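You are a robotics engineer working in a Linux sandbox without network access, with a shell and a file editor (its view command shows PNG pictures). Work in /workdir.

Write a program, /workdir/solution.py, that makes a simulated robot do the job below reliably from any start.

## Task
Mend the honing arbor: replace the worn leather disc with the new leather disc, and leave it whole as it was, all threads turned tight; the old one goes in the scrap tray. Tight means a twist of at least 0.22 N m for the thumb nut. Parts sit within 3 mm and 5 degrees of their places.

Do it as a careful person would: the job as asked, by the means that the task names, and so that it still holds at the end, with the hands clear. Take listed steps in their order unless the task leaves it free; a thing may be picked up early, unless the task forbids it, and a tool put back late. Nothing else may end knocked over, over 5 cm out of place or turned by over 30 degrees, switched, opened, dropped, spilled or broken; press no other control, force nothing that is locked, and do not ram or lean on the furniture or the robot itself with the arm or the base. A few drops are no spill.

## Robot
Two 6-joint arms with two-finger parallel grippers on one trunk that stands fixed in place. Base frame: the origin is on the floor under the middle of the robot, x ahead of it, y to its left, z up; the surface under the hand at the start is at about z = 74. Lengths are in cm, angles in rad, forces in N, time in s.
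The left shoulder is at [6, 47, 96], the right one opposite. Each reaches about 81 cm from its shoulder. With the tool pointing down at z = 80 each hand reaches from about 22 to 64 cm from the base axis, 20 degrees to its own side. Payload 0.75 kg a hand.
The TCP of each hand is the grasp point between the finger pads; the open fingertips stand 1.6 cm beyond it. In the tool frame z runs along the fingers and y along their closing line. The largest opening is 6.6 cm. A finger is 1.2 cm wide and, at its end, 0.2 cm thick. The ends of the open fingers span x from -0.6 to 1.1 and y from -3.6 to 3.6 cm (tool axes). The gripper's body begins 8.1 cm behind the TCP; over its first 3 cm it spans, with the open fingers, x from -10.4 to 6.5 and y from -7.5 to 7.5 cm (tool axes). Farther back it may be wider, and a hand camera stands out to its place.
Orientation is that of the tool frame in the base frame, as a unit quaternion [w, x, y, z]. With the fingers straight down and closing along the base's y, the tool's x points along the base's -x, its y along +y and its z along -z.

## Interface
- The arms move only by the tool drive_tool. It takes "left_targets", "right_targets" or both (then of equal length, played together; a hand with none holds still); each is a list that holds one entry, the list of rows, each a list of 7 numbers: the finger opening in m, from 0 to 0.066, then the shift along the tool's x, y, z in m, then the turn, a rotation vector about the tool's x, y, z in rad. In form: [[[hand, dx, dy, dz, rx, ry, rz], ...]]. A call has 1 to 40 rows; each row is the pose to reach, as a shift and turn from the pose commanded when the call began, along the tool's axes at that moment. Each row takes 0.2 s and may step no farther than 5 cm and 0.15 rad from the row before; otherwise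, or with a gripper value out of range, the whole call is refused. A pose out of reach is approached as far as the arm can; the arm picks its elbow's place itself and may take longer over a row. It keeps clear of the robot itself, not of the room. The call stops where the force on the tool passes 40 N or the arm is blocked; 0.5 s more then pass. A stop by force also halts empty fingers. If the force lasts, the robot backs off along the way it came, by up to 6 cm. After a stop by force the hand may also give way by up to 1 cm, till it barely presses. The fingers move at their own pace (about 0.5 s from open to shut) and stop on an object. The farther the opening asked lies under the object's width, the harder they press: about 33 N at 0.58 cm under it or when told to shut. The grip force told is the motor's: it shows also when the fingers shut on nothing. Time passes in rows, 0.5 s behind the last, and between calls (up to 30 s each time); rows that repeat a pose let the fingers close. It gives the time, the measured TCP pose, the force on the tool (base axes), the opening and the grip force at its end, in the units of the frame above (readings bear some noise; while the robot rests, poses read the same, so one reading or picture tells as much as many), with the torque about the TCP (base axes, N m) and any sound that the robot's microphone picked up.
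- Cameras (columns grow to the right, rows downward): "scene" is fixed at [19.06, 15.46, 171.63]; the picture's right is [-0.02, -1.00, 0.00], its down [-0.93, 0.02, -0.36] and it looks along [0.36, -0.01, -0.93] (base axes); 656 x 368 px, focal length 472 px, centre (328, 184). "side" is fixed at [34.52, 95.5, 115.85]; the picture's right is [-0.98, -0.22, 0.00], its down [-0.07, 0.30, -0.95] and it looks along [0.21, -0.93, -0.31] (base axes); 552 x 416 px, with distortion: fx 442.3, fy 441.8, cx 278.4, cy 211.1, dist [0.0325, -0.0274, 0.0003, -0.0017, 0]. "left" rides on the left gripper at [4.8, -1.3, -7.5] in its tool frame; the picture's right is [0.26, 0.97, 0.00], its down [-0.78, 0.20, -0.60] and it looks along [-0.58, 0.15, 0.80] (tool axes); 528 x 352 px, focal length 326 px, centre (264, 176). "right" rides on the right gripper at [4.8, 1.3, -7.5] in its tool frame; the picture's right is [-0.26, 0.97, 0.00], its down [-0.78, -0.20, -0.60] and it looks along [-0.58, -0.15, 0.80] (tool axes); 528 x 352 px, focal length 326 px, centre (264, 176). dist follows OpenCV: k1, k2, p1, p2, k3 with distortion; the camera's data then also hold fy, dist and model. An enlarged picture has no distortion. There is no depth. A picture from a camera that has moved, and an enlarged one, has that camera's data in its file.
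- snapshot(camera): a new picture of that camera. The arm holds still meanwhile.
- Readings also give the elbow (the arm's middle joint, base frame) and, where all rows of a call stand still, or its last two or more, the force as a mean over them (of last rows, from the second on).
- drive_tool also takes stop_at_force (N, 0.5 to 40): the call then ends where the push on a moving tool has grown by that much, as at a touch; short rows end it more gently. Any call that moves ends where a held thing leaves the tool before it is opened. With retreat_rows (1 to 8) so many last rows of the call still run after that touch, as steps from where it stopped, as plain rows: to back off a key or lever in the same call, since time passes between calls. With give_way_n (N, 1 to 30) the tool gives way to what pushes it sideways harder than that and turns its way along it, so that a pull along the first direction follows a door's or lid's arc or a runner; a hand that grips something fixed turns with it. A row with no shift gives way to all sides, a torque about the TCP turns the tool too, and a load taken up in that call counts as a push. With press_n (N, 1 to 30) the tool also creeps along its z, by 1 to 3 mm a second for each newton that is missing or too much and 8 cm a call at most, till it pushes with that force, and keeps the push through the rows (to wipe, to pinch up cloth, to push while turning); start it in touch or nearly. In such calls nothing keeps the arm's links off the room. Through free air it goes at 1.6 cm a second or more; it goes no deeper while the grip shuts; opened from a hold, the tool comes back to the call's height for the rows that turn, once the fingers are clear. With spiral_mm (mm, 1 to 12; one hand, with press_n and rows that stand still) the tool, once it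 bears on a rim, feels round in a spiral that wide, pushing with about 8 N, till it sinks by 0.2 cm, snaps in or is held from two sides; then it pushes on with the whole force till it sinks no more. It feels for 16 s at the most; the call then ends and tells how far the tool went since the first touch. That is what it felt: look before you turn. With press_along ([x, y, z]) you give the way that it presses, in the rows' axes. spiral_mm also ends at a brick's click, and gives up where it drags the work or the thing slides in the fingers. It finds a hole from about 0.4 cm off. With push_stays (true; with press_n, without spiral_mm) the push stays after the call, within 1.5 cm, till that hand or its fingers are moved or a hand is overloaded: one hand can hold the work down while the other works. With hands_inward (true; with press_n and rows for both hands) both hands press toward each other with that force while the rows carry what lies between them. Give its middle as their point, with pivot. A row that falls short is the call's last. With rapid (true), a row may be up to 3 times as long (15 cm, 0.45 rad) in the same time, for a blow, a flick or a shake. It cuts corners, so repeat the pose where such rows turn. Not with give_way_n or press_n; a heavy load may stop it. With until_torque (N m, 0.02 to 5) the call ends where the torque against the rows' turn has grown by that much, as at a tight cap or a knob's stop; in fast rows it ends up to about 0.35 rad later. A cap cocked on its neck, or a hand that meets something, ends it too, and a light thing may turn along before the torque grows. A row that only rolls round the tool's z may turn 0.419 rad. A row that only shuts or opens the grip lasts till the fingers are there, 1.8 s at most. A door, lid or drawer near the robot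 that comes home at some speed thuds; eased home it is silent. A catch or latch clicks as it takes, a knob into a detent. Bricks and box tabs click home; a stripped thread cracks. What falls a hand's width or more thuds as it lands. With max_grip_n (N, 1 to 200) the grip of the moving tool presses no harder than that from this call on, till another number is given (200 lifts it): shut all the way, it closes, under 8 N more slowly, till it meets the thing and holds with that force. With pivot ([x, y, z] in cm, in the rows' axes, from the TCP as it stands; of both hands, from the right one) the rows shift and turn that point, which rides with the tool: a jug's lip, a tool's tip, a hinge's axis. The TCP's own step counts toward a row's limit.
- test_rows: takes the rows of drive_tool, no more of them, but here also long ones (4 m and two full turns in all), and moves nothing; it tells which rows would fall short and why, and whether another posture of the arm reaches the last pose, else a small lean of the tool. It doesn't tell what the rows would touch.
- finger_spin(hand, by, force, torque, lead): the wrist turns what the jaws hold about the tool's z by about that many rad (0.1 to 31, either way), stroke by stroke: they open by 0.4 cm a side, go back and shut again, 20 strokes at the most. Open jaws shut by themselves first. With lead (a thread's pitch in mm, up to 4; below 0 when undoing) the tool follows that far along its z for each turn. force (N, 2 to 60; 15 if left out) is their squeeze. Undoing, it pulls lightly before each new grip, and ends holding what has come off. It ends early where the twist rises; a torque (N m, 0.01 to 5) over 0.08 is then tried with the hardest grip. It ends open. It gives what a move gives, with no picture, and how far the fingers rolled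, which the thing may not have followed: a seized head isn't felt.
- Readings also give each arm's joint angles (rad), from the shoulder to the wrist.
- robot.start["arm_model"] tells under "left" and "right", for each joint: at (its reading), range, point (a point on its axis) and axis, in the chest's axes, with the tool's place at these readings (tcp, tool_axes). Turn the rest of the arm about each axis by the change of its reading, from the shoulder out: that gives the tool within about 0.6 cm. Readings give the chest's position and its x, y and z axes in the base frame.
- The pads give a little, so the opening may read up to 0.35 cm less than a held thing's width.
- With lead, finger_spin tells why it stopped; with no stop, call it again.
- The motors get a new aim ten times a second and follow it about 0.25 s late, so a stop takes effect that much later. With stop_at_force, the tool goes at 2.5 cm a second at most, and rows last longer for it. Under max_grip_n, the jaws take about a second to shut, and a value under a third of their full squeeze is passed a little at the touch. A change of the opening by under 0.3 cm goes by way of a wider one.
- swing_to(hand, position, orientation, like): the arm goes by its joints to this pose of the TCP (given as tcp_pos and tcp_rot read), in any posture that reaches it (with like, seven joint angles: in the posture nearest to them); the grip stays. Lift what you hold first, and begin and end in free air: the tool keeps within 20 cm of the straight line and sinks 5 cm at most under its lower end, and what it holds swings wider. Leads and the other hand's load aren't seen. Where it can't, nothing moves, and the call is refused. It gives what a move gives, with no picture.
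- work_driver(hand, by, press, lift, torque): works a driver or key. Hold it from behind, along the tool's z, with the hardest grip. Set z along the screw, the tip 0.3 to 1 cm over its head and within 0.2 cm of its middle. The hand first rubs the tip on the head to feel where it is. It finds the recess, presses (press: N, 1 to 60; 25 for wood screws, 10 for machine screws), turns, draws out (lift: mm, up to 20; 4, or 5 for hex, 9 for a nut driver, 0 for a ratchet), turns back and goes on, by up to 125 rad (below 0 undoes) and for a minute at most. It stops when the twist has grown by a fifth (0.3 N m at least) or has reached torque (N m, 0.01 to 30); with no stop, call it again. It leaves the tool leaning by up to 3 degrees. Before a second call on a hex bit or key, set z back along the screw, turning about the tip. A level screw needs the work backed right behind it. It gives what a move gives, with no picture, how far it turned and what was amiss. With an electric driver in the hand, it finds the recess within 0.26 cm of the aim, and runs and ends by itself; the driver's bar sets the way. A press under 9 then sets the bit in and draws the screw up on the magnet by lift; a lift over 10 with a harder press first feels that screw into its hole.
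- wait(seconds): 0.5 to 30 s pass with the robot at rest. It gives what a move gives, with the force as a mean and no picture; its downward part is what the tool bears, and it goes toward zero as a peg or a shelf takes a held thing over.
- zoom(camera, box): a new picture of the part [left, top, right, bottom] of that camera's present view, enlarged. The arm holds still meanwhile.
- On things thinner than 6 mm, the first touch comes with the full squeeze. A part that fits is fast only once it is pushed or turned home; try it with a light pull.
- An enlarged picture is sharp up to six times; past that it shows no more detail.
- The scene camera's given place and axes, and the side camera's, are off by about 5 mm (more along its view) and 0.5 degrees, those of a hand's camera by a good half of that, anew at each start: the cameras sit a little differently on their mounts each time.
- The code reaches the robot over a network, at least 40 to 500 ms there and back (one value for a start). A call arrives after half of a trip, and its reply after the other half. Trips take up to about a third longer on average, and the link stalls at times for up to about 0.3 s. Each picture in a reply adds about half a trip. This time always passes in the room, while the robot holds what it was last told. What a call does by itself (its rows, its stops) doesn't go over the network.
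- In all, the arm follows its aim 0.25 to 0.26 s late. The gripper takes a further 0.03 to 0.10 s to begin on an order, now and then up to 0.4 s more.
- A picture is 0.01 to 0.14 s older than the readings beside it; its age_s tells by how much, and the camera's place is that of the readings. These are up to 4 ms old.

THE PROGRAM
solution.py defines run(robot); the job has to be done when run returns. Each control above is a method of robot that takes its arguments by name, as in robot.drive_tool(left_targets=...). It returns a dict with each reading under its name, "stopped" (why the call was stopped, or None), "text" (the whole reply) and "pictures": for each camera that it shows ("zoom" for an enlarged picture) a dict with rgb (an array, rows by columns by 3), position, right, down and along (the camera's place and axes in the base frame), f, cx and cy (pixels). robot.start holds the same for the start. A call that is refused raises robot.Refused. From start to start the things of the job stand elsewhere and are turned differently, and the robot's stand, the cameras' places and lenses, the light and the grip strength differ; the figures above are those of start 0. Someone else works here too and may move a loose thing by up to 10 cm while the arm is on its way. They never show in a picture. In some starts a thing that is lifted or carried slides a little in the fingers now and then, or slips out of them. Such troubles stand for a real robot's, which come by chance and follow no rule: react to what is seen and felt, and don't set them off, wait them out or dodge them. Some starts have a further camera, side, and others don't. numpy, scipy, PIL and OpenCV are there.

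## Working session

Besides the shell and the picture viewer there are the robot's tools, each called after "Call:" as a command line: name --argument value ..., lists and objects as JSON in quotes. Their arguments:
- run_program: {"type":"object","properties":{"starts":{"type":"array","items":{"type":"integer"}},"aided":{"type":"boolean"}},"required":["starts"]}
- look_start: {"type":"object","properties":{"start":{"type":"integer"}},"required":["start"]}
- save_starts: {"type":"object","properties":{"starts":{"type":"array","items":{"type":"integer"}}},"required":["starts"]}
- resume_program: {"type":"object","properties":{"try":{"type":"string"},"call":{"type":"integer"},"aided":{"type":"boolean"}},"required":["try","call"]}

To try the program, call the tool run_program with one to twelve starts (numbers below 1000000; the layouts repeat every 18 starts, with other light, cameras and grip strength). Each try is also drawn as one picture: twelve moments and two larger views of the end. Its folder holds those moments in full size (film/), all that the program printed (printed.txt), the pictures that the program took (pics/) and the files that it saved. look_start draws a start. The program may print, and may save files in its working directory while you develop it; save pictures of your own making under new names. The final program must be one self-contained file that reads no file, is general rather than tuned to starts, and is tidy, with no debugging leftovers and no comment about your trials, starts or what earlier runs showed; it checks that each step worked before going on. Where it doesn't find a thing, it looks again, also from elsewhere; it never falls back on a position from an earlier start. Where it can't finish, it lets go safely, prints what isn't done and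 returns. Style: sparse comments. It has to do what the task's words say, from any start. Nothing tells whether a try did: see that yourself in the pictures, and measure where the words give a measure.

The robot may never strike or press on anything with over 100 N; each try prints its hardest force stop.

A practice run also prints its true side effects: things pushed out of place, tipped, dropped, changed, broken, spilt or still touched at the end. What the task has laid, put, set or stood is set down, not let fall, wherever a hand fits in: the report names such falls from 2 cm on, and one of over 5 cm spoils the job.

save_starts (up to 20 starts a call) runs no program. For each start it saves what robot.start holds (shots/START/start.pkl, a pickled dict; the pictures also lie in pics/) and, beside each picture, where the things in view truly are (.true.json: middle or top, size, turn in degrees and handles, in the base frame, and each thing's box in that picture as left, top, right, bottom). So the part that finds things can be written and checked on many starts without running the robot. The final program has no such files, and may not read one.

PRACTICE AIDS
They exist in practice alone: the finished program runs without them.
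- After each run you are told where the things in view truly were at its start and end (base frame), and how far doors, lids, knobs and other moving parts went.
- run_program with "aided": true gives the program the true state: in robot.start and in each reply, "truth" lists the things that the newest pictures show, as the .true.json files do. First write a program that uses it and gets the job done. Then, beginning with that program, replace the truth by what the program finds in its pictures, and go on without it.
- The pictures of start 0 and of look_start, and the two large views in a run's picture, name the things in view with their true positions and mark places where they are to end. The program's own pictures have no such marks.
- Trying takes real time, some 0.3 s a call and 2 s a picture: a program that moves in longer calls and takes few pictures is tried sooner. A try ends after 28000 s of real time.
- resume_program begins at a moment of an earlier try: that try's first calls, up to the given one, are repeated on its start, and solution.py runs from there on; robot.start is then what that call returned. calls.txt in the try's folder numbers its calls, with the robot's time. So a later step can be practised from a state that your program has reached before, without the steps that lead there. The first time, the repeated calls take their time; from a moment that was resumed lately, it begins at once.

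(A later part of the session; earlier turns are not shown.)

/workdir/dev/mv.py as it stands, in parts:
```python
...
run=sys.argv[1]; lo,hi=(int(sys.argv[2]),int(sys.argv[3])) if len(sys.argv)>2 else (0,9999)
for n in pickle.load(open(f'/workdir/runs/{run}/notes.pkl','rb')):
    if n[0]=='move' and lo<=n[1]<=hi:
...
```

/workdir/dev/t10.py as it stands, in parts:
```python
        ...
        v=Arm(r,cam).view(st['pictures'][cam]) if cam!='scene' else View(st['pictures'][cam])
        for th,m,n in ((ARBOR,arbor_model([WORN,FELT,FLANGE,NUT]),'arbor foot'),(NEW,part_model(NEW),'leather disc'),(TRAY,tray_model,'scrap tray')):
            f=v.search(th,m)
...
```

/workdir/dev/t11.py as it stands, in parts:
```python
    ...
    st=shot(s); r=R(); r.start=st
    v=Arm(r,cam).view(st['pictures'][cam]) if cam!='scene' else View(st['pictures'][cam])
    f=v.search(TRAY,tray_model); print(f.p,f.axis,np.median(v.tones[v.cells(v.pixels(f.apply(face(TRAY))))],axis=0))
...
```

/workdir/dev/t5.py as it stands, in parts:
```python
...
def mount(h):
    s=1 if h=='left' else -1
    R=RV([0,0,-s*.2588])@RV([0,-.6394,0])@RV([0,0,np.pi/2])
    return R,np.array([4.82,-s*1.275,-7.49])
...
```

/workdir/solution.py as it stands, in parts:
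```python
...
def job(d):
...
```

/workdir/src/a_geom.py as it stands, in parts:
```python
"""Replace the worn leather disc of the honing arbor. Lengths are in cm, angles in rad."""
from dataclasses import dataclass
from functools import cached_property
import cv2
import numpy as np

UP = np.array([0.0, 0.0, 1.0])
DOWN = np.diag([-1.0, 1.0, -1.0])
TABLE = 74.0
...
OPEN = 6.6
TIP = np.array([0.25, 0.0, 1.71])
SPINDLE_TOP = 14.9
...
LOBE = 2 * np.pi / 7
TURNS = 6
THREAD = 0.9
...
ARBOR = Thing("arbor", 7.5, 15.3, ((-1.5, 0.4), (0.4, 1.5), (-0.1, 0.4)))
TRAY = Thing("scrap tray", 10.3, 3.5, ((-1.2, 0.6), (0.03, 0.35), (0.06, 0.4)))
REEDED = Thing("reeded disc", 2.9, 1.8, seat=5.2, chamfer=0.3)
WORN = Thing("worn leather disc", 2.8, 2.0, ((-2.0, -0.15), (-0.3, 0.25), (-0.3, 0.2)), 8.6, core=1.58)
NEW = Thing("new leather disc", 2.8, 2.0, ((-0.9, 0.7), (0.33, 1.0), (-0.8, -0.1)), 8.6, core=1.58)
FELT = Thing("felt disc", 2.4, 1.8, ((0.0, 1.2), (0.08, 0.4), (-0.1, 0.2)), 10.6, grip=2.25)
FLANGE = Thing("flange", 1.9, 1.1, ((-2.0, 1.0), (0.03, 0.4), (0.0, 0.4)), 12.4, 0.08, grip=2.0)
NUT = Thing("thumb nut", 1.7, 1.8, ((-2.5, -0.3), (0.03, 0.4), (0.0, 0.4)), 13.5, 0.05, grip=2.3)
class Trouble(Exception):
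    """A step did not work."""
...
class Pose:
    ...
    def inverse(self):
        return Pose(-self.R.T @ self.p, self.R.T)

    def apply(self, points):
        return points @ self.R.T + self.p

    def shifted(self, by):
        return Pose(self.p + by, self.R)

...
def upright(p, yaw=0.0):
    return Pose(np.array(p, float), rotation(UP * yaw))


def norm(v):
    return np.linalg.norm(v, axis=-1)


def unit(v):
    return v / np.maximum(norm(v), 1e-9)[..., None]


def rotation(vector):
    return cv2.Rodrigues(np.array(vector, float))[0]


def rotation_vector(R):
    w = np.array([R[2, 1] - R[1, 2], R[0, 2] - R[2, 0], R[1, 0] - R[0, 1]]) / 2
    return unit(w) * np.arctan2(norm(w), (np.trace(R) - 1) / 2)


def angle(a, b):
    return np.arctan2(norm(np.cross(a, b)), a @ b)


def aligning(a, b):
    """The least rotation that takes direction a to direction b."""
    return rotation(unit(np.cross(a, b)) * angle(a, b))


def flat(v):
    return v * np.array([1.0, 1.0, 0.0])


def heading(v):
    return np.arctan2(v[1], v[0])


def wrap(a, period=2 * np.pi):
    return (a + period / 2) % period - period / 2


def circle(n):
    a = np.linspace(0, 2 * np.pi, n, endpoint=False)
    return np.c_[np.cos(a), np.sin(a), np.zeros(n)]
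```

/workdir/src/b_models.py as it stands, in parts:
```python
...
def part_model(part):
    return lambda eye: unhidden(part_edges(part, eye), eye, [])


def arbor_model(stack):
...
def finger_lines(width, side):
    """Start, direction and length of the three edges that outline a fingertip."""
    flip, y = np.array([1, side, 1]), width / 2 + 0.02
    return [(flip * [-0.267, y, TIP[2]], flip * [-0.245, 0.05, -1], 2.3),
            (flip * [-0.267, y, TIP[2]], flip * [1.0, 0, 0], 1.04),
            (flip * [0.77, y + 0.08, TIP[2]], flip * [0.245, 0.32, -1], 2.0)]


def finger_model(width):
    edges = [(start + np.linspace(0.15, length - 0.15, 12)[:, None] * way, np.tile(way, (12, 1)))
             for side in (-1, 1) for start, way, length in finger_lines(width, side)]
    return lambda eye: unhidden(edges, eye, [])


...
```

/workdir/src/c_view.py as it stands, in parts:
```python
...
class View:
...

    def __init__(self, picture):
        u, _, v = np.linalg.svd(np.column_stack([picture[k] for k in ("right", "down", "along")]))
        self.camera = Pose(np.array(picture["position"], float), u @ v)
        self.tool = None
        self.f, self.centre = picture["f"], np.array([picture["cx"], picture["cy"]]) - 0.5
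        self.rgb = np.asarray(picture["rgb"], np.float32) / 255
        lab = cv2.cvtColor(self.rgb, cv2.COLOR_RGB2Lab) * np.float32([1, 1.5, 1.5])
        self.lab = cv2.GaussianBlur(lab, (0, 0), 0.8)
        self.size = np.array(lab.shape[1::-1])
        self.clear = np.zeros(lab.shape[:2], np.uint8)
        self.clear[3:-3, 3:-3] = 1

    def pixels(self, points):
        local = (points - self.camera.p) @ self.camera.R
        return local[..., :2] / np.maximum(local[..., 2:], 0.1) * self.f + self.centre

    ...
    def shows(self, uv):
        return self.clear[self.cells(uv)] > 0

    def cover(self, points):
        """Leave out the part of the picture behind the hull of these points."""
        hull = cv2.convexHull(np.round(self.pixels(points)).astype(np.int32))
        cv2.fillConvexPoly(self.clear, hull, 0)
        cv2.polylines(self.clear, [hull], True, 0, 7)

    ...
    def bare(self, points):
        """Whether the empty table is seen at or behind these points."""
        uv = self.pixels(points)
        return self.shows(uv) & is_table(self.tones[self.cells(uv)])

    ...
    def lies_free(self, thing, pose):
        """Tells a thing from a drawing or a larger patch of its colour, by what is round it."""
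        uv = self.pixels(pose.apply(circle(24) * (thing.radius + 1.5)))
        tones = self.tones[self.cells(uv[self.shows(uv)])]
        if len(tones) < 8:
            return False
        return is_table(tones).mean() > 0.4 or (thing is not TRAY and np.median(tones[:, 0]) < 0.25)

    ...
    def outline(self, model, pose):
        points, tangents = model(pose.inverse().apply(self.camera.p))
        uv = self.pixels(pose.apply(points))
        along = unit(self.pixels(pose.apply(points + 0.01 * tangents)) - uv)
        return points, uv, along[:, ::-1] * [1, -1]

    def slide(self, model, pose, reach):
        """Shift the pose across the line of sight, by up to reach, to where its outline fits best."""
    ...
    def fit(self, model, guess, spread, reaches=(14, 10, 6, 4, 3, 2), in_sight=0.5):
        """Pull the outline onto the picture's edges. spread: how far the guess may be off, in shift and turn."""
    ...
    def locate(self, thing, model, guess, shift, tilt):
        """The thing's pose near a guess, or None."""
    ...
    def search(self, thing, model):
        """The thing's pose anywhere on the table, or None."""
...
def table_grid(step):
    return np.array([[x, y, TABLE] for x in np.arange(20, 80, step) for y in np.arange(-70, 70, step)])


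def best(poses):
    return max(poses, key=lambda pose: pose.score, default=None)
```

View /workdir/dev/m.png

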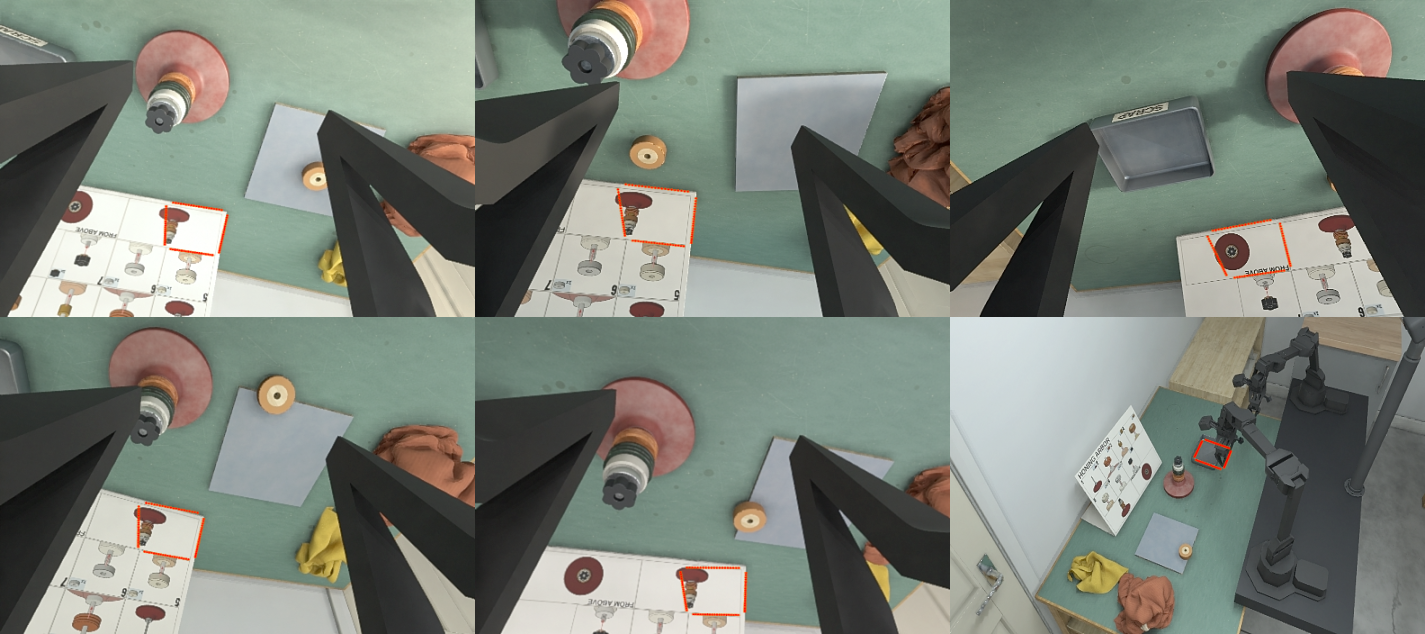

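```bash
cd /workdir && sed -i 's/((-1.2, 0.6), (0.03, 0.35), (0.06, 0.4))/((-1.2, 0.2), (0.03, 0.35), (0.04, 0.4))/' src/a_geom.py && sed -i 's/is_table(tones).mean() > 0.4/is_table(tones).mean() > 0.6/' src/c_view.py && cat > src/d_arm.py <<'E'
# ---- Arms

class Arm:
    JOINTS = [0, 1, 3, 4, 5, 6]
    STRETCH = 59.6
    SLACK = np.array([0.5, 1.5, 1.0, 0.7, 0.7, 2.0]) / 1000
    # A joint comes to rest behind its aim, by about this much going down and going up.
    LAGS = np.array([[-2, -40, -13, -2.5, -3, -4], [2, -5, 0, 2.5, 4, 4]]) / 1000

    def __init__(self, robot, name):
        self.robot, self.name, self.side = robot, name, 1 if name == "left" else -1
        start = robot.start
        model = start["arm_model"][name]
        self.zero, self.limits, self.axes, self.points = (
            np.array(model[key])[self.JOINTS] for key in ("at", "range", "axis", "point"))
        self.points += start["chest position"]
        self.axes = unit(self.axes)
        self.shoulder = self.points[1]
        u, _, v = np.linalg.svd(np.array(model["tool_axes"]).T)
        self.home = Pose(np.array(start[name + "_tcp_pos"]), u @ v)
        self.hand_length = norm(self.points[4] - self.home.p)
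        self.skew, self.levelled = np.eye(3), False
        self.opening, self.part, self.hold = OPEN, None, None
        self.take_in(start)
        self.lags = self.LAGS.copy()
        self.aim = self.resting_aim(self.q)

        self.given_mount = Pose(np.array([4.82, -1.275 * self.side, -7.49]), rotation(UP * -0.2588 * self.side)
                                @ rotation([0, -0.6394, 0]) @ rotation(UP * np.pi / 2))
        self.mount = Pose(self.given_mount.p, self.given_mount.R)
        self.camera_bias = self.home.p - (View(start["pictures"][name]).camera @ self.given_mount.inverse()).p

    def take_in(self, reply):
        self.position = np.array(reply[self.name + "_tcp_pos"])
        self.width = reply[self.name + "_gripper_width"]
        self.moment = np.array(reply[self.name + "_moment"])
        q = np.array(reply[self.name + "_joint angles"])[self.JOINTS]
        pose, jacobian = self.forward(q)
        j = jacobian[:3]
        self.q = q + j.T @ np.linalg.solve(j @ j.T + 10 * np.eye(3), self.position - pose.p)

    def forward(self, q):
        link, axes, points = upright([0, 0, 0]), [], []
        for axis, point, turn in zip(self.axes, self.points, q - self.zero):
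            axes.append(link.R @ axis)
            points.append(link.apply(point))
            R = rotation(axis * turn)
            link = link @ Pose(point - R @ point, R)
        tool = link @ self.home
        return tool, np.vstack([np.cross(axes, tool.p - np.array(points)).T, np.array(axes).T])

    def joints_for(self, pose, q):
        R = self.skew_at(pose.p).T @ pose.R
        for _ in range(30):
            now, jacobian = self.forward(q)
            error = np.r_[pose.p - now.p, rotation_vector(R @ now.R.T)]
            if norm(error) < 1e-4:
                break
            step = np.linalg.lstsq(jacobian, error, rcond=1e-6)[0]
            q = q + step * min(1, 0.3 / np.abs(step).max())
            q[2] = max(q[2], 0.27)
        if norm(error[:3]) > 1 or np.any(q < self.limits[:, 0]) or np.any(q > self.limits[:, 1]):
            raise Trouble(f"a pose is out of the {self.name} arm's reach")
        return q

    def skew_at(self, p):
        """Turns the tool's axes as they are read into the true ones."""
        swivel = rotation(UP * heading(p - self.shoulder))
        return swivel @ self.skew @ swivel.T

    def level(self, view, seen):
        """Correct the skew by a thing that stands upright; gives its corrected pose."""
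        turn, swivel = aligning(seen.axis, UP), rotation(UP * heading(view.tool.p - self.shoulder))
        self.skew, self.levelled = swivel.T @ turn @ swivel @ self.skew, True
        return Pose(view.tool.p + turn @ (seen.p - view.tool.p), turn @ seen.R)

    @property
    def pose(self):
        return Pose(self.position, self.skew_at(self.position) @ self.forward(self.q)[0].R)

    def outward(self, p):
        return unit(flat(p - self.shoulder))

    def spare_reach(self, pose):
        wrist = pose.p - self.hand_length * (self.skew_at(pose.p).T @ pose.axis)
        return self.STRETCH - norm(wrist - self.shoulder)

    def over(self, p, lean=0.0, yaw=0.0, axis=UP):
        """The tool pointing down an axis, its camera toward the shoulder, leaning about the closing line."""
        R = aligning(UP, axis) @ rotation(UP * (heading(p - self.shoulder) + yaw))
        return Pose(np.array(p, float), R @ rotation([0, -lean, 0]) @ DOWN)

    def within_reach(self, pose, spare=0.0):
        for _ in range(8):
            lean = np.clip((spare - self.spare_reach(pose)) / self.hand_length, 0, 0.12)
            pose = Pose(pose.p, rotation(np.cross(self.outward(pose.p), UP) * lean) @ pose.R)
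        return pose

    def drive(self, rows, **options):
        """Rows are opening, shift and turn."""
        rows = [[float(x) for x in (*np.array(row[:4]) / 100, *row[4:])] for row in rows]
        reply = self.robot.drive_tool(**{self.name + "_targets": [rows]}, **options)
        self.take_in(reply)
        if reply["stopped"]:
            self.aim = self.q.copy()
        return reply["stopped"]

    def follow(self, aims):
        path = [self.aim]
        for aim in aims:
            step = self.forward(path[-1])[0].inverse() @ self.forward(aim)[0]
            n = int(max(norm(step.p) / 4.7, norm(rotation_vector(step.R)) / 0.14)) + 1
            path += list(np.linspace(path[-1], aim, n + 1)[1:])
        for first in range(1, len(path), 40):
            batch, origin = path[first:first + 40], self.forward(self.aim)[0].inverse()
            steps = [origin @ self.forward(aim)[0] for aim in batch]
            self.aim = batch[-1].copy()
            stopped = self.drive([[self.opening, *step.p, *rotation_vector(step.R)] for step in steps])
            if stopped:
                raise Trouble(f"the {self.name} arm {stopped}")

    def load(self, q):
        """The shoulder's lag grows with the arm's outreach."""
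        return np.array([1, 0.35 + 0.65 * (np.sin(q[1] + 0.2) + np.sin(q[1] + q[2])) / 1.7, 1, 1, 1, 1])

    def leading_aim(self, q, way):
        return q + np.where(way > 0, self.lags[1], self.lags[0]) * self.load(q)

    def resting_aim(self, q):
        return q + self.lags.mean(axis=0) * self.load(q)

    def swing(self, pose):
        """Unlike a move, this also makes the aim exactly known."""
        q = self.joints_for(pose, self.q)
        x, y, z, w = Rotation.from_matrix(self.forward(q)[0].R).as_quat().tolist()
        self.take_in(self.robot.swing_to(hand=self.name, position=pose.p.tolist(), orientation=[w, x, y, z],
                                         like=np.insert(q, 2, 0).tolist()))
        self.aim = q

    def move(self, *poses, speed=20.0):
        """Go through the poses in straight lines, leading each joint by its lag."""
        path, last = [], self.pose
        for pose in poses:
            turn = rotation_vector(pose.R @ last.R.T)
            n = int(max(norm(pose.p - last.p) / (0.2 * speed), norm(turn) / 0.11)) + 1
            shares = np.arange(1, n + 1) / n
            if pose is poses[-1] and speed > 4:
                shares = np.r_[shares[:-1], 1 - 0.4 / n, 1 - 0.1 / n, 1]
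            path += [Pose(last.p + (pose.p - last.p) * s, rotation(turn * s) @ last.R) for s in shares]
            last = pose
        q, reached, aims, way = self.q, self.q, [], np.zeros(6)
        for pose in path:
            q = self.joints_for(self.within_reach(pose), q)
            moves = np.abs(q - reached) > np.where((q - reached) * way > 0, 0, self.SLACK)
            way, reached = np.where(moves, np.sign(q - reached), way), np.where(moves, q, reached)
            aims.append(np.where(way, self.leading_aim(reached, way), self.resting_aim(reached)))
        self.follow(aims + aims[-1:] * 2 + [self.resting_aim(q)])

    def nudge(self, step, free=True):
        """Turn single joints a little; friction holds the others."""
        goal, moves = self.q + step, np.abs(step) > self.SLACK
        lead = np.where(moves, self.leading_aim(goal, step), self.aim)
        ramp = [lead - moves * step * s for s in np.linspace(1, 0, int(np.abs(step).max() / 0.008) + 2)[1:]]
        self.follow(ramp + [lead] * 2 + [np.where(moves, self.resting_aim(goal), self.aim)])
        for i in np.flatnonzero(moves & free):
            self.lags[int(step[i] > 0), i] += 0.6 * np.clip(goal[i] - self.q[i], -0.008, 0.008)
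        leeway = np.array([0, 0.015, 0, 0.006, 0.006, 0])
        self.lags = np.clip(self.lags, self.LAGS - leeway, self.LAGS + leeway)

    def leverage(self, point):
        """How each joint shifts a point that rides with the tool."""
        jacobian = self.forward(self.q)[1]
        return jacobian[:3] + np.cross(jacobian[3:].T, self.pose.R @ point).T

    def trim(self, goal, point=TIP, across=0.08, height=0.15):
        """Bring a point of the tool to the goal, by shoulder and wrist alone."""
        for _ in range(8):
            error = goal - self.pose.apply(point)
            wrong = np.array([abs(error[2]) > height] + [norm(error[:2]) > across] * 2)
            if not wrong.any():
                return
            if norm(error[:2]) > 0.6:
                self.move(self.pose.shifted(error), speed=3)
                continue
            joints, step = np.array([1, 3, 4])[wrong], np.zeros(6)
            step[joints] = np.linalg.lstsq(self.leverage(point)[:, joints], error, rcond=None)[0]
            self.nudge(step)

    def rise(self, by, free=True):
        self.nudge(np.eye(6)[1] * by / self.leverage(TIP)[2, 1], free)

    def roll_to(self, angle, step=0.41, opening=None, **options):
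        by = angle - self.aim[5]
        turns = np.linspace(0, by, min(int(abs(by) / step), 37) + 2)
        if opening is None:
            turns = turns[1:]
        else:
            self.opening = opening
        self.aim[5] = angle
        return self.drive([[self.opening, 0, 0, 0, 0, 0, turn] for turn in turns], **options)

    def grip(self, opening, **options):
        self.opening = min(opening, OPEN)
        self.drive([[self.opening] + [0.0] * 6] * 2, **options)

    def view(self):
        """A picture of the hand's camera, placed where the camera truly is."""
        view = View(self.robot.snapshot(camera=self.name)["pictures"][self.name])
        tool = (view.camera @ self.given_mount.inverse()).shifted(self.camera_bias)
        view.tool = Pose(tool.p, self.skew_at(tool.p) @ tool.R)
        if self.mount.score < 0.95 and self.width > OPEN - 0.2:
            self.find_mount(view)
        view.camera = view.tool @ self.mount
        for side in (-1, 1):
            lines = finger_lines(self.width, side)[::2]
            view.cover(view.tool.apply(np.array([start + s * way for start, way, _ in lines for s in (0, 7)])))
        if self.part:
            self.check_hold(view)
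        return view

    def find_mount(self, view):
        view, fingers = copy(view), finger_model(self.width)
        view.camera = self.given_mount
        guess = view.slide(fingers, upright([0, 0, 0]), 1.0)
        seen = view.fit(fingers, guess, [0.4] * 3 + [0.005] * 3, (16, 12, 8, 5, 3, 2))
        if seen.score > max(self.mount.score, 0.7):
            self.mount = seen.inverse() @ self.given_mount
            self.mount.score = seen.score

    def grips(self, part):
        return self.opening == 0 and -0.7 < self.width - 2 * part.radius < 0.12

    def check_hold(self, view):
        """Measure how the held part sits in the fingers, and leave it out of the view."""
        part, model, guess = self.part, part_model(self.part), view.tool @ self.hold
        if self.width < 0.5:
            raise Trouble(f"the {part.name} has left the fingers")
        seen = view.locate(part, model, guess, 0.2, 0.06)
        if seen is None or seen.score < 0.75:
            seen = best(pose for pose in (seen, view.locate(part, model, guess, 0.7, 0.25)) if pose)
        if seen:
            self.hold = view.tool.inverse() @ seen
        self.hold.score = seen.score if seen else 0
        view.cover((view.tool @ self.hold).apply(np.vstack([circle(24) * part.radius + UP * z for z in (0, part.height)])))


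E
sed -i 's/^from dataclasses import dataclass/from copy import copy\nfrom dataclasses import dataclass/; s/^import numpy as np/import numpy as np\nfrom scipy.spatial.transform import Rotation/' src/a_geom.py
cat > src/e_job.py <<'E'
# ---- The job

class Job:
    CRUISE = TABLE + 20.5
    STROKE = 3.25 * LOBE
    # Corners of the hand in its own frame: fingers, rail, camera and the block behind.
    HAND = np.array([[x, side * y, z] for side in (-1, 0, 1) for x, y, z in (
        (2.5, 5, -5), (-2.5, 5, -5), (3, 7.5, -7), (-3, 7.5, -7), (7, 2, -6.5), (-7, 4.5, -10),
        (-11, 4.5, -9), (-12.5, 4.5, -12), (3, 4, -14))] + [[0.25, 3.6, 0], [0.25, -3.6, 0]], float)

    def __init__(self, robot):
        self.robot = robot
        self.arms = [Arm(robot, "left"), Arm(robot, "right")]
        self.arm = self.arms[0]
        self.stack = [WORN, FELT, FLANGE, NUT]
        self.places = {}
        self.overviews = []
        self.side_bias = np.zeros(3)
        self.undone = 0.0

    def steps(self):
        return ([("find the things", self.survey, ())]
                + [(f"take off the {part.name}", self.take_off, (part,)) for part in (NUT, FLANGE, FELT, WORN)]
                + [(f"put on the {part.name}", self.put_on, (part,)) for part in (NEW, FELT, FLANGE, NUT)]
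                + [("tighten the thumb nut", self.tighten, ()), ("lay the worn disc in the scrap tray", self.scrap, ())])

    def mend(self):
        steps = self.steps()
        for i, (_, step, arguments) in enumerate(steps):
            if not self.attempt(step, *arguments):
                print("Not done:", "; ".join(name for name, _, _ in steps[i:]))
                break
        for arm in self.arms:
            self.attempt(self.withdraw, arm)

    def attempt(self, step, *arguments):
        for _ in range(4):
            try:
                step(*arguments)
                return True
            except (Trouble, self.robot.Refused) as trouble:
                print("Trouble:", trouble)
                for arm in self.arms:
                    if arm.width < 0.5:
                        arm.part = None
        return False

    # -- Going about

    def travel(self, arm, pose):
        start = arm.pose
        corners = [end.shifted(UP * (self.CRUISE - end.p[2])) for end in (start, pose) if end.p[2] < self.CRUISE - 2]
        near = norm(flat(pose.p - start.p)) < 3 and norm(rotation_vector(pose.R @ start.R.T)) < 0.4
        arm.move(*([] if near else corners), pose)

    def lookout(self, arm, bearing, distance=25.0):
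        return arm.over(flat(arm.shoulder) + rotation(UP * -bearing * arm.side) @ [distance, 0, TABLE + 29])

    def withdraw(self, arm):
        if arm.part:
            self.park(arm)
        if arm.opening == 0:
            arm.grip(arm.width + 1.2)
        self.travel(arm, self.lookout(arm, 0.3))

    def nearest_arm(self, thing):
        return min(self.arms, key=lambda arm: norm(self.places[thing].p - arm.shoulder))

    def clearance(self, tool):
        """The least distance between the hand and the arbor or the table."""
        points = tool.apply(self.HAND) - self.places[ARBOR].p
        to_arbor = np.maximum(norm(points[:, :2]) - REEDED.radius, points[:, 2] - ARBOR.height)
        return min(to_arbor.min(), points[:, 2].min() + 0.5)

    def seen_empty(self, points):
        return np.any([view.bare(points) for view in self.overviews], axis=0)

    # -- Looking

    def model(self, thing):
        return {ARBOR: arbor_model(self.stack), TRAY: tray_model}.get(thing) or part_model(thing)

    def scene(self):
        return View(self.robot.snapshot(camera="scene")["pictures"]["scene"])

    def sights(self, arm):
        yield arm.view()
        yield self.scene()
        for bearing, distance in ((0.7, 25), (0.2, 25), (1.1, 30), (0.3, 42), (0.9, 45), (0.6, 50), (-0.3, 30), (0.6, 15)):
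            self.travel(arm, self.lookout(arm, bearing, distance))
            yield arm.view()
            if bearing < 0.25:
                yield self.scene()

    def find(self, thing, arm, inspect):
        """Inspect a thing where it was last seen; if it is not there, wherever it seems to be."""
        def guesses():
            yield self.places.get(thing)
            for view in self.sights(arm):
                yield view.search(thing, self.model(thing))

        for guess in guesses():
            seen = guess and inspect(guess)
            if seen:
                self.places[thing] = seen
                return seen
        raise Trouble(f"the {thing.name} is not to be found")

    def survey(self):
        for arm in self.arms:
            arm.view()
            arm.swing(self.lookout(arm, 0.3))
        self.find(ARBOR, self.arm, lambda guess: guess)
        self.arm = self.nearest_arm(ARBOR)
        self.find(ARBOR, self.arm, self.level_on_arbor)
        self.overviews = []
        for bearing in (1.1, 0.7, 0.2):
            self.travel(self.arm, self.lookout(self.arm, bearing))
            self.overviews.append(self.arm.view())
        self.overviews.append(self.scene())
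        for thing in (NEW, TRAY):
            seen = best(filter(None, (view.search(thing, self.model(thing)) for view in self.overviews)))
            if seen:
                self.places[thing] = seen

    def see_arbor(self, guess, back, aside, height, shift):
        """Look at the arbor from a place given relative to it."""
        arm = self.arm
        out = arm.outward(guess.p)
        p = guess.p - back * out + aside * arm.side * np.cross(out, UP) + height * UP
        self.travel(arm, Pose(p, self.over_arbor(guess).R))
        view = arm.view()
        return view, view.locate(ARBOR, self.model(ARBOR), guess, shift, 0.02 if arm.levelled else 0.08)

    def level_on_arbor(self, guess):
        for _ in range(2):
            view, seen = self.see_arbor(upright(flat(guess.p) + UP * TABLE), 9, 0, 22, 3)
            if not seen:
                return None
            guess = self.arm.level(view, seen)
        return guess

    def arbor_from_side(self, guess):
        for _ in range(3):
            _, seen = self.see_arbor(guess, 4, 6.5, 19.5, 1.5)
            if not seen:
                return None
            moved, guess = norm(flat(seen.p - guess.p)), righted(seen)
            if moved < 1:
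                return guess.shifted(self.side_bias)

    def arbor_from_above(self, guess):
        _, seen = self.see_arbor(guess, 0.5, 0, 18.7, 0.7)
        return seen and righted(seen)

    def over_arbor(self, arbor):
        return self.arm.within_reach(self.arm.over(arbor.p + UP * 18), 0.3)

    def is_seated(self, part):
        """Look whether the part is the top one on the spindle, and keep the stack up to date."""
        arm, below = self.arm, [other for other in self.stack if other.seat < part.seat]
        if arm.opening < OPEN:
            arm.grip(OPEN)
        self.stack = below + [part]
        view, arbor = self.see_arbor(self.places[ARBOR], 4, 6.5, 19.5, 1.5)
        if not arbor:
            self.stack = below
            arbor = self.find(ARBOR, arm, self.arbor_from_side)
            view = arm.view()
        seat = arbor @ upright(UP * part.seat)
        seen = view.locate(part, part_model(part), seat.shifted(UP * THREAD / 2 * (part is NUT)), 0.5, 0.05)
        play = 0.3 + THREAD * (part is NUT)
        seated = bool(seen) and seen.score > 0.55 and norm(flat(seen.p - seat.p)) < 0.4 and -0.4 < seen.p[2] - seat.p[2] < play
        self.stack = below + [part] * seated
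        self.places[ARBOR] = righted(arbor).shifted(self.side_bias)
        return seated

    # -- Handling

    def grasp_pose(self, arm, part, place, lean=0.0, yaw=0.0):
        R = arm.over(place.p, lean, yaw, place.axis).R
        tips = place.apply(UP * (part.grip - TIP[2] + 0.5 * abs(np.sin(lean))))
        return Pose(tips - R @ TIP + 0.3 * (R[:, 2] + place.axis), R)

    def arbor_lean(self):
        return angle(self.over_arbor(self.places[ARBOR]).axis, -UP)

    def choose_grasp(self, arm, part, place, wanted_lean):
        def cost(choice):
            lean, yaw = choice
            tool = self.grasp_pose(arm, part, place, lean, yaw)
            unseen = 1 - self.seen_empty(tool.apply(self.HAND)).mean()
            return (10 * max(0.5 - arm.spare_reach(tool), 0) + 5 * max(2 - self.clearance(tool), 0)
                    + 5 * unseen + 2 * abs(lean - wanted_lean) + 0.5 * abs(yaw))

        leans = wanted_lean + np.array([0, 0.15, 0.3, 0.45, 0.6, -0.2, -0.4])
        return min(((lean, yaw) for lean in leans[leans < 0.75] for yaw in np.arange(-2.5, 2.6, 0.5)), key=cost)

    def close_on(self, arm, part, place):
        arm.grip(0, max_grip_n=200)
        if not arm.grips(part):
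            arm.grip(OPEN)
            raise Trouble(f"the fingers missed the {part.name}")
        arm.part, arm.hold = part, arm.pose.inverse() @ place
        arm.hold.p[1] -= arm.hold.apply(UP * part.height / 2)[1]

    def pick_up(self, arm, part, wanted_lean=0.0):
        """Lift a part that lies loose."""
        choice = None

        def inspect(guess):
            nonlocal choice
            for _ in range(4):
                choice = self.choose_grasp(arm, part, guess, wanted_lean)
                self.travel(arm, self.grasp_pose(arm, part, guess, *choice) @ upright([2.5, 0, -5]))
                view = arm.view()
                seen = view.locate(part, part_model(part), guess, 2, 0.25)
                if seen and not arm.levelled and angle(seen.axis, UP) < 0.15:
                    seen = arm.level(view, seen)
                if seen and angle(seen.axis, UP) < 0.08:
                    seen = righted(seen, part.height)
                if not seen or (norm(seen.p - guess.p) < 1 and angle(seen.axis, guess.axis) < 0.1):
                    return seen
                guess = seen

        if arm.opening < OPEN:
            arm.grip(OPEN)
        place = self.find(part, arm, inspect)
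        grasp = self.grasp_pose(arm, part, place, *choice)
        arm.move(grasp.shifted(place.axis * 2.2), grasp, speed=4)
        arm.trim(grasp.apply(TIP), across=0.2, height=0.2)
        if not arm.view().locate(part, part_model(part), place, 0.4, 0.1):
            raise Trouble(f"the {part.name} is not between the fingers")
        self.close_on(arm, part, place)
        arm.move(arm.pose.shifted(UP * 3), speed=8)
        arm.view()

    def holding_at(self, arm, p):
        """The tool's pose that has the held part upright, its underside at p."""
        R = arm.over(p).R
        R = aligning(R @ arm.hold.axis, UP) @ R
        R = arm.within_reach(Pose(p - R @ arm.hold.p, R)).R
        return Pose(p - R @ arm.hold.p, R)

    def set_down(self, arm, p):
        part = arm.part
        arm.move(self.holding_at(arm, p + UP), self.holding_at(arm, p - UP * 0.5), speed=4)
        place = arm.pose @ arm.hold
        if place.p[2] > p[2] + 1.2:
            raise Trouble(f"something is in the way of the {part.name}")
        arm.grip(OPEN)
        arm.part, self.places[part] = None, righted(place, 0)
        clear = arm.pose.shifted(UP * 4)
        arm.move(clear, clear @ upright([2.5, 0, -1]), speed=10)
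        seen = arm.view().locate(part, part_model(part), self.places[part], 1, 0.1)
        self.places[part] = seen or self.places[part]
        return seen

    def free_spots(self, arm, also_for=None):
        spots = table_grid(1.5)
        for user in filter(None, (arm, also_for)):
            distance = norm(flat(spots - user.shoulder))
            spots = spots[(distance > 29) & (distance < 57)]
        for thing, place in self.places.items():
            if thing is not arm.part and thing not in self.stack:
                spots = spots[norm(flat(spots - place.p)) > thing.radius + 6]
        spots = spots[self.seen_empty(spots[:, None] + np.vstack([circle(16) * 5, circle(8) * 2.5])).all(axis=1)]
        spots = spots[np.argsort(norm(spots - self.places[ARBOR].p) + 0.5 * spots[:, 0])]
        return (spot for spot in spots if self.clearance(self.holding_at(arm, spot)) > 4
                and self.seen_empty(self.holding_at(arm, spot).apply(self.HAND)).all())

    def park(self, arm, also_for=None):
        """Set the held part down on a free piece of the table."""
        taken = []
        for spot in self.free_spots(arm, also_for):
            if all(norm(spot - other) > 6 for other in taken):
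                self.travel(arm, self.holding_at(arm, spot + UP * 5))
                view, points = arm.view(), spot + np.vstack([circle(24) * r for r in (2, 3.5, 5)])
                if view.bare(points).sum() >= view.shows(view.pixels(points)).sum() - 3:
                    return self.set_down(arm, spot)
                taken.append(spot)
        raise Trouble(f"there is no free place for the {arm.part.name}")

    # -- At the spindle

    def reach_round(self, part, rise=0.0):
        """Bring the open fingers round the top part on the spindle."""
        arm = self.arm
        from_side = self.places[ARBOR].p - self.side_bias
        arbor = self.find(ARBOR, arm, self.arbor_from_above)
        if norm(arbor.p - from_side) < 0.7:
            self.side_bias = arbor.p - from_side
        place = arbor @ upright(UP * (part.seat + rise))
        grasp = self.grasp_pose(arm, part, place, self.arbor_lean())
        if part is NUT:
            R = arm.within_reach(arm.over(arbor.p + UP * 16.4)).R
            grasp = Pose(place.p + UP * 1.1 - R[:, 2] * (part.grip - 1.1), R)
            arm.opening = 4.8
        arm.move(grasp.shifted(UP * (part.height + 0.3)), grasp, speed=4)
        arm.trim(grasp.apply(TIP), across=0.1)
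        return place

    def take_off(self, part):
        arm = self.arm
        if arm.part is None and self.is_seated(part):
            place = self.reach_round(part)
            if part is NUT:
                self.unscrew(place)
            else:
                self.close_on(arm, part, place)
        if arm.part:
            top = self.places[ARBOR].apply(UP * SPINDLE_TOP)
            to_top = top - arm.pose.apply(arm.hold.p)
            if norm(to_top[:2]) < 1.5 and to_top[2] > -0.8:
                arm.move(arm.pose.shifted(UP * (to_top[2] + 1.5)), speed=4)
            self.stack = [other for other in self.stack if other is not part]
            arm.view()
            self.park(arm, self.nearest_arm(TRAY) if part is WORN and TRAY in self.places else None)

    def keep_at(self, p):
        self.arm.trim(p, np.zeros(3), across=0.15, height=0.25)

    def unscrew(self, place):
        """Undo the nut stroke by stroke, and end with it in the fingers."""
        arm = self.arm
        station, whole = arm.position, TURNS * 2 * np.pi

        def undo_to(angle):
            before = arm.q[5]
            stopped = arm.roll_to(angle)
            self.undone += before - arm.q[5]
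            if stopped:
                arm.grip(OPEN)
                raise Trouble(f"undoing the nut {stopped}")

        while self.undone < 2 * whole:
            arm.grip(0, max_grip_n=200)
            if not arm.grips(NUT):
                arm.grip(OPEN)
                raise Trouble("the fingers missed the thumb nut")
            if self.undone + arm.q[5] > whole + 1:
                undo_to(0)
                before = arm.pose
                arm.rise(1.0, free=False)
                if arm.position[2] - before.p[2] > 0.4:
                    arm.part, arm.hold = NUT, before.inverse() @ place.shifted(UP * THREAD)
                    return
            undo_to(-self.STROKE)
            arm.roll_to(self.STROKE, opening=4.8)
            self.keep_at(station + UP * 0.8 * THREAD * min(self.undone / whole, 1))
        raise Trouble("the thumb nut does not come off")

    def put_on(self, part):
        arm = self.arm
        if arm.part is None:
            if part in self.stack and self.is_seated(part):
                return
            self.pick_up(arm, part, self.arbor_lean())
        arbor = self.places[ARBOR]
        if angle(self.over_arbor(arbor).R @ arm.hold.axis, UP) > 0.14:
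            self.park(arm)
            self.pick_up(arm, part, self.arbor_lean())
        arbor = self.find(ARBOR, arm, self.arbor_from_side)
        self.stack.append(part)
        self.thread_on(arbor.apply(UP * SPINDLE_TOP))
        seat = arbor.apply(UP * (part.seat + THREAD * (part is NUT)))
        if part is not NUT:
            arm.move(arm.pose.shifted(UP * (seat[2] - 0.3 - arm.pose.apply(arm.hold.p)[2])), speed=3)
        note("seat", arm.pose.apply(arm.hold.p) - seat)
        if arm.pose.apply(arm.hold.p)[2] > seat[2] + 1:
            raise Trouble(f"the {part.name} sticks on the spindle")
        arm.grip(OPEN)
        arm.part = None
        if not self.is_seated(part):
            raise Trouble(f"the {part.name} is not in its place")

    def thread_on(self, top):
        """Lower the held part's bore over the spindle's tip, trying round the aim if it lands on the tip."""
        arm = self.arm
        arm.move(self.holding_at(arm, top + UP * 2), self.holding_at(arm, top + UP * 0.6), speed=6)
        for offset in np.vstack([np.zeros(3), 0.17 * circle(6), 0.32 * circle(10)]):
            for _ in range(3):
                lever, hold = arm.leverage(arm.hold.p)[:, 1], arm.hold
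                arm.trim(top + offset + 0.5 * lever / lever[2], hold.p, across=0.04, height=0.2)
                arm.view()
                note("hover", arm.pose.apply(arm.hold.p) - top, ps(arm.hold)); tr(arm.part, ARBOR)
                if norm(arm.hold.p - hold.p) < 0.06:
                    break
            for push in (0.6, 1.0):
                arm.rise(top[2] - push - arm.pose.apply(arm.hold.p)[2], free=False)
                note("dip", arm.pose.apply(arm.hold.p) - top)
                if arm.pose.apply(arm.hold.p)[2] < top[2] - 0.3:
                    return
            arm.rise(0.6)
        raise Trouble(f"the {arm.part.name} does not go over the spindle")

    def tighten(self):
        arm = self.arm
        self.reach_round(NUT, THREAD)
        station, turned = arm.position, 0.0
        for _ in range(12):
            arm.grip(0, max_grip_n=200)
            if not arm.grips(NUT):
                arm.grip(OPEN)
                raise Trouble("the fingers missed the thumb nut")
            before = arm.q[5]
            stopped = arm.roll_to(self.STROKE, 0.41 if turned < 28 else 0.16, until_torque=0.15)
            turned += arm.q[5] - before
            note("stroke", turned, arm.moment, arm.width, arm.position - station); tr(NUT, ARBOR)
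            if stopped:
                break
            arm.roll_to(-self.STROKE, opening=4.8)
            self.keep_at(station - UP * min(THREAD * turned / (TURNS * 2 * np.pi) + 0.1, THREAD - 0.1))
        arm.roll_to(0, opening=4.8)
        arm.grip(0)
        for _ in range(12):
            arm.roll_to(arm.aim[5] + 0.03)
            note("final", arm.aim[5], arm.q[5], arm.moment, arm.width); tr(NUT, ARBOR)
            if -arm.moment[2] > 0.42:
                break
        arm.grip(OPEN)
        self.is_seated(NUT)

    # -- The scrap

    def scrap(self):
        if TRAY not in self.places:
            self.find(TRAY, next(arm for arm in self.arms if arm is not self.arm), lambda guess: guess)
        arm = self.nearest_arm(TRAY)
        if arm is not self.arm:
            self.withdraw(self.arm)

        def inspect(guess):
            out = arm.outward(guess.p)
            p = flat(guess.p) - 10 * out + 15 * arm.side * np.cross(out, UP) + UP * (TABLE + 25)
            self.travel(arm, Pose(p, arm.over(guess.p).R))
            seen = arm.view().locate(TRAY, tray_model, guess, 3, 0.04)
            return seen if seen and seen.score > 0.7 else None

        if arm.part is None:
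            lean = angle(arm.within_reach(arm.over(self.places[TRAY].p + UP * 4), 1).axis, -UP)
            self.pick_up(arm, WORN, min(lean, 0.6))
        tray = self.find(TRAY, arm, inspect)
        floor = flat(tray.apply(UP * TRAY.height)) + UP * (TABLE + 0.4)
        self.travel(arm, self.holding_at(arm, floor + UP * 7))
        arm.view().locate(TRAY, tray_model, tray, 1, 0.04)
        if not self.set_down(arm, floor):
            raise Trouble("the worn disc is not seen in the tray")


def righted(pose, height=SPINDLE_TOP):
    """The pose set upright about the point at that height on its axis."""
    return upright(pose.apply(UP * height) - UP * height, heading(pose.R[:, 0]))


def run(robot):
    Job(robot).mend()
E
cat > dev/wrap.py <<'E'


import pickle as _pickle, time as _time, traceback as _tb
class _Log:
    def __init__(s, robot):
        s._r = robot; s.start = robot.start; s.Refused = robot.Refused; s.log = []; s.truth = {}; s.notes = []; s.t = 0; s.lines = []; s._upd(robot.start)
    def _upd(s, r):
        for t in r.get('truth', []):
            if 'centre' in t: s.truth[t['name']] = t
        s.t = r.get('time', s.t)
    def __getattr__(s, name):
        def call(**k):
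            if s.t > _LIMIT: raise SystemError('time limit')
            r = getattr(s._r, name)(**k); s._upd(r); s.log.append((name, k, r))
            if r['stopped']: note('STOP', name, r['stopped'])
            snd = [l for l in r['text'].split('\n') if 'sound' in l.lower() or 'microph' in l.lower()]
            if snd: note('SOUND', snd)
            return r
        return call
_L = None; _LIMIT = 900
def note(*a):
    _L.lines.append(f'[{len(_L.log)} {_L.t:.0f}s] ' + ' '.join(f'{x:.3f}' if isinstance(x, float) else str(x) for x in a))
_print = print
def print(*a):
    note('PRINT', *a); _print(f'[{len(_L.log)}]', ' '.join(map(str, a))[:110])
_NAMES = {'arbor': 'arbor foot', 'new leather disc': 'leather disc'}
def tr(*things):
    names = [_NAMES.get(t.name, t.name) for t in things]
    _L.lines[-1] += ' | true ' + ' '.join(f"{_L.truth[n]['centre']} y{_L.truth[n]['yaw']:.0f} t{_L.truth[n]['tilt']}" for n in names if n in _L.truth)
def ps(p): return p and f'{np.round(p.p,2)} tilt {np.round(np.degrees(p.axis[:2]),1)} s {p.score:.2f}'
def _hook(cls, name, after=None, before=None):
    f = getattr(cls, name)
    def g(self, *a, **k):
        if before: before(self, *a, **k)
        r = f(self, *a, **k)
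        if after: after(self, r, *a, **k)
        return r
    setattr(cls, name, g)
def _seen(tag):
    def f(v, r, thing, model, *a):
        pose = r or (a[0] if a else None)
        if pose:
            uv = v.outline(model, pose)[1]
            _L.notes.append(dict(kind=tag, n=v.n, thing=thing.name, ok=bool(r), p=pose.p, R=pose.R, score=pose.score, uv=uv[v.shows(uv)].astype(np.float32),
                                 cam=(v.camera.p, v.camera.R), clear=np.packbits(v.clear), guess=a and (a[0].p, a[0].R, *a[1:]), stack=[t.name for t in _L.job.stack]))
        note(tag, thing.name, ps(r), *(['mid', np.round(r.apply(UP * (SPINDLE_TOP if thing is ARBOR else thing.height / 2)), 2)] if r else [])); tr(thing)
    return f
_hook(View, '__init__', lambda v, r, p: setattr(v, 'n', len(_L.log)))
_hook(View, 'locate', _seen('locate')); _hook(View, 'search', _seen('search'))
_hook(Job, '__init__', lambda j, r, robot: setattr(_L, 'job', j))
_hook(Arm, 'move', lambda s, r, *p, **k: note('  move', s.name[0], np.round(p[-1].p, 1), 'err', np.round(s.position - p[-1].p, 2), 'lean', round(np.degrees(angle(s.pose.axis, -UP)))))
def _nb(s, step, free=True): s._q0 = s.q.copy()
_hook(Arm, 'nudge', lambda s, r, step, free=True: note('  nudge', np.round(step[[1,3,4]] * 1000, 1), 'got', np.round((s.q - s._q0)[:5] * 1000, 1), 'lags', np.round(s.lags[:, [1,3,4]].T.ravel() * 1000)), _nb)
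_hook(Arm, 'trim', lambda s, r, goal, point=TIP, **k: note('  trim', np.round(s.pose.apply(point) - goal, 2)))
_hook(Arm, 'grip', lambda s, r, o, **k: note('  grip', float(o), s.width))
_hook(Arm, 'level', lambda s, r, *a: note('  skew', np.degrees(rotation_vector(s.skew)), 'mount', s.mount.p - s.given_mount.p, s.mount.score))
_hook(Job, 'choose_grasp', lambda s, r, *a: note('  grasp', np.array(r)))
for _n in ('survey', 'take_off', 'put_on', 'tighten', 'scrap', 'withdraw', 'park', 'pick_up', 'set_down', 'thread_on'):
    _hook(Job, _n, None, lambda s, *a, _n=_n: note('==', _n, *[x.name for x in a if hasattr(x, 'name')]))
_run = run
def run(robot):
    global _L
    _L = _Log(robot); t0 = _time.time(); np.set_printoptions(suppress=True, precision=2, linewidth=200)
    try: _run(_L)
    except Exception: note(_tb.format_exc()); _print(_tb.format_exc()[-300:])
    finally:
        _pickle.dump((robot.start, _L.log), open('log.pkl', 'wb')); _pickle.dump(_L.notes, open('notes.pkl', 'wb'))
        open('notes.txt', 'w').write('\n'.join(' '.join(l.split()).replace('[ ', '[') if '\n' not in l else l for l in _L.lines) + '\n')
        _print('real', round(_time.time() - t0), 'cpu', round(_time.process_time()), 'sim', _L.t)
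E
cat > build.sh <<'E'
#!/bin/bash
cd /workdir; cat src/*.py $@ > solution.py; python3 -c "import ast;ast.parse(open('solution.py').read())"; python3 -m pyflakes solution.py 2>/dev/null
E
chmod +x build.sh; ./build.sh dev/wrap.py; python3 -c "import solution"; rm -rf __pycache__; ls -la runs/007_start1; df -h /workdir | tail -1
```

```text
total 8132
drwxr-xr-x  4 agent agent    4096 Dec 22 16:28 .
drwxr-xr-x 16 agent agent    4096 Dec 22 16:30 ..
-rw-r--r--  1 agent agent    1699 Jan  1  1970 calls.txt
drwxr-xr-x  2 agent agent    4096 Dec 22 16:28 film
-rw-r--r--  1 agent agent 1469550 Jan  1  1970 film.png
-rw-r--r--  1 agent agent 6764426 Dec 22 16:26 log.pkl
-rw-r--r--  1 agent agent   31926 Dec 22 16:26 notes.pkl
drwxr-xr-x  2 agent agent    4096 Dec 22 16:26 pics
-rw-r--r--  1 agent agent    4511 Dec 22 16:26 printed.txt
-rw-r--r--  1 agent agent   25747 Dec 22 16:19 solution.py
/dev/vda        252G  1.7G   80G   3% /
```

```bash
cd /workdir && python3 - <<'E'
w=open('dev/wrap.py').read()
w=w.replace("s.log.append((name, k, r))","s.log.append((name, k, dict(r, pictures={c: {a: b for a, b in p.items() if a != 'rgb'} for c, p in r['pictures'].items()})))")
open('dev/wrap.py','w').write(w)
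E
./build.sh dev/wrap.py
```

```text
(no output)
```

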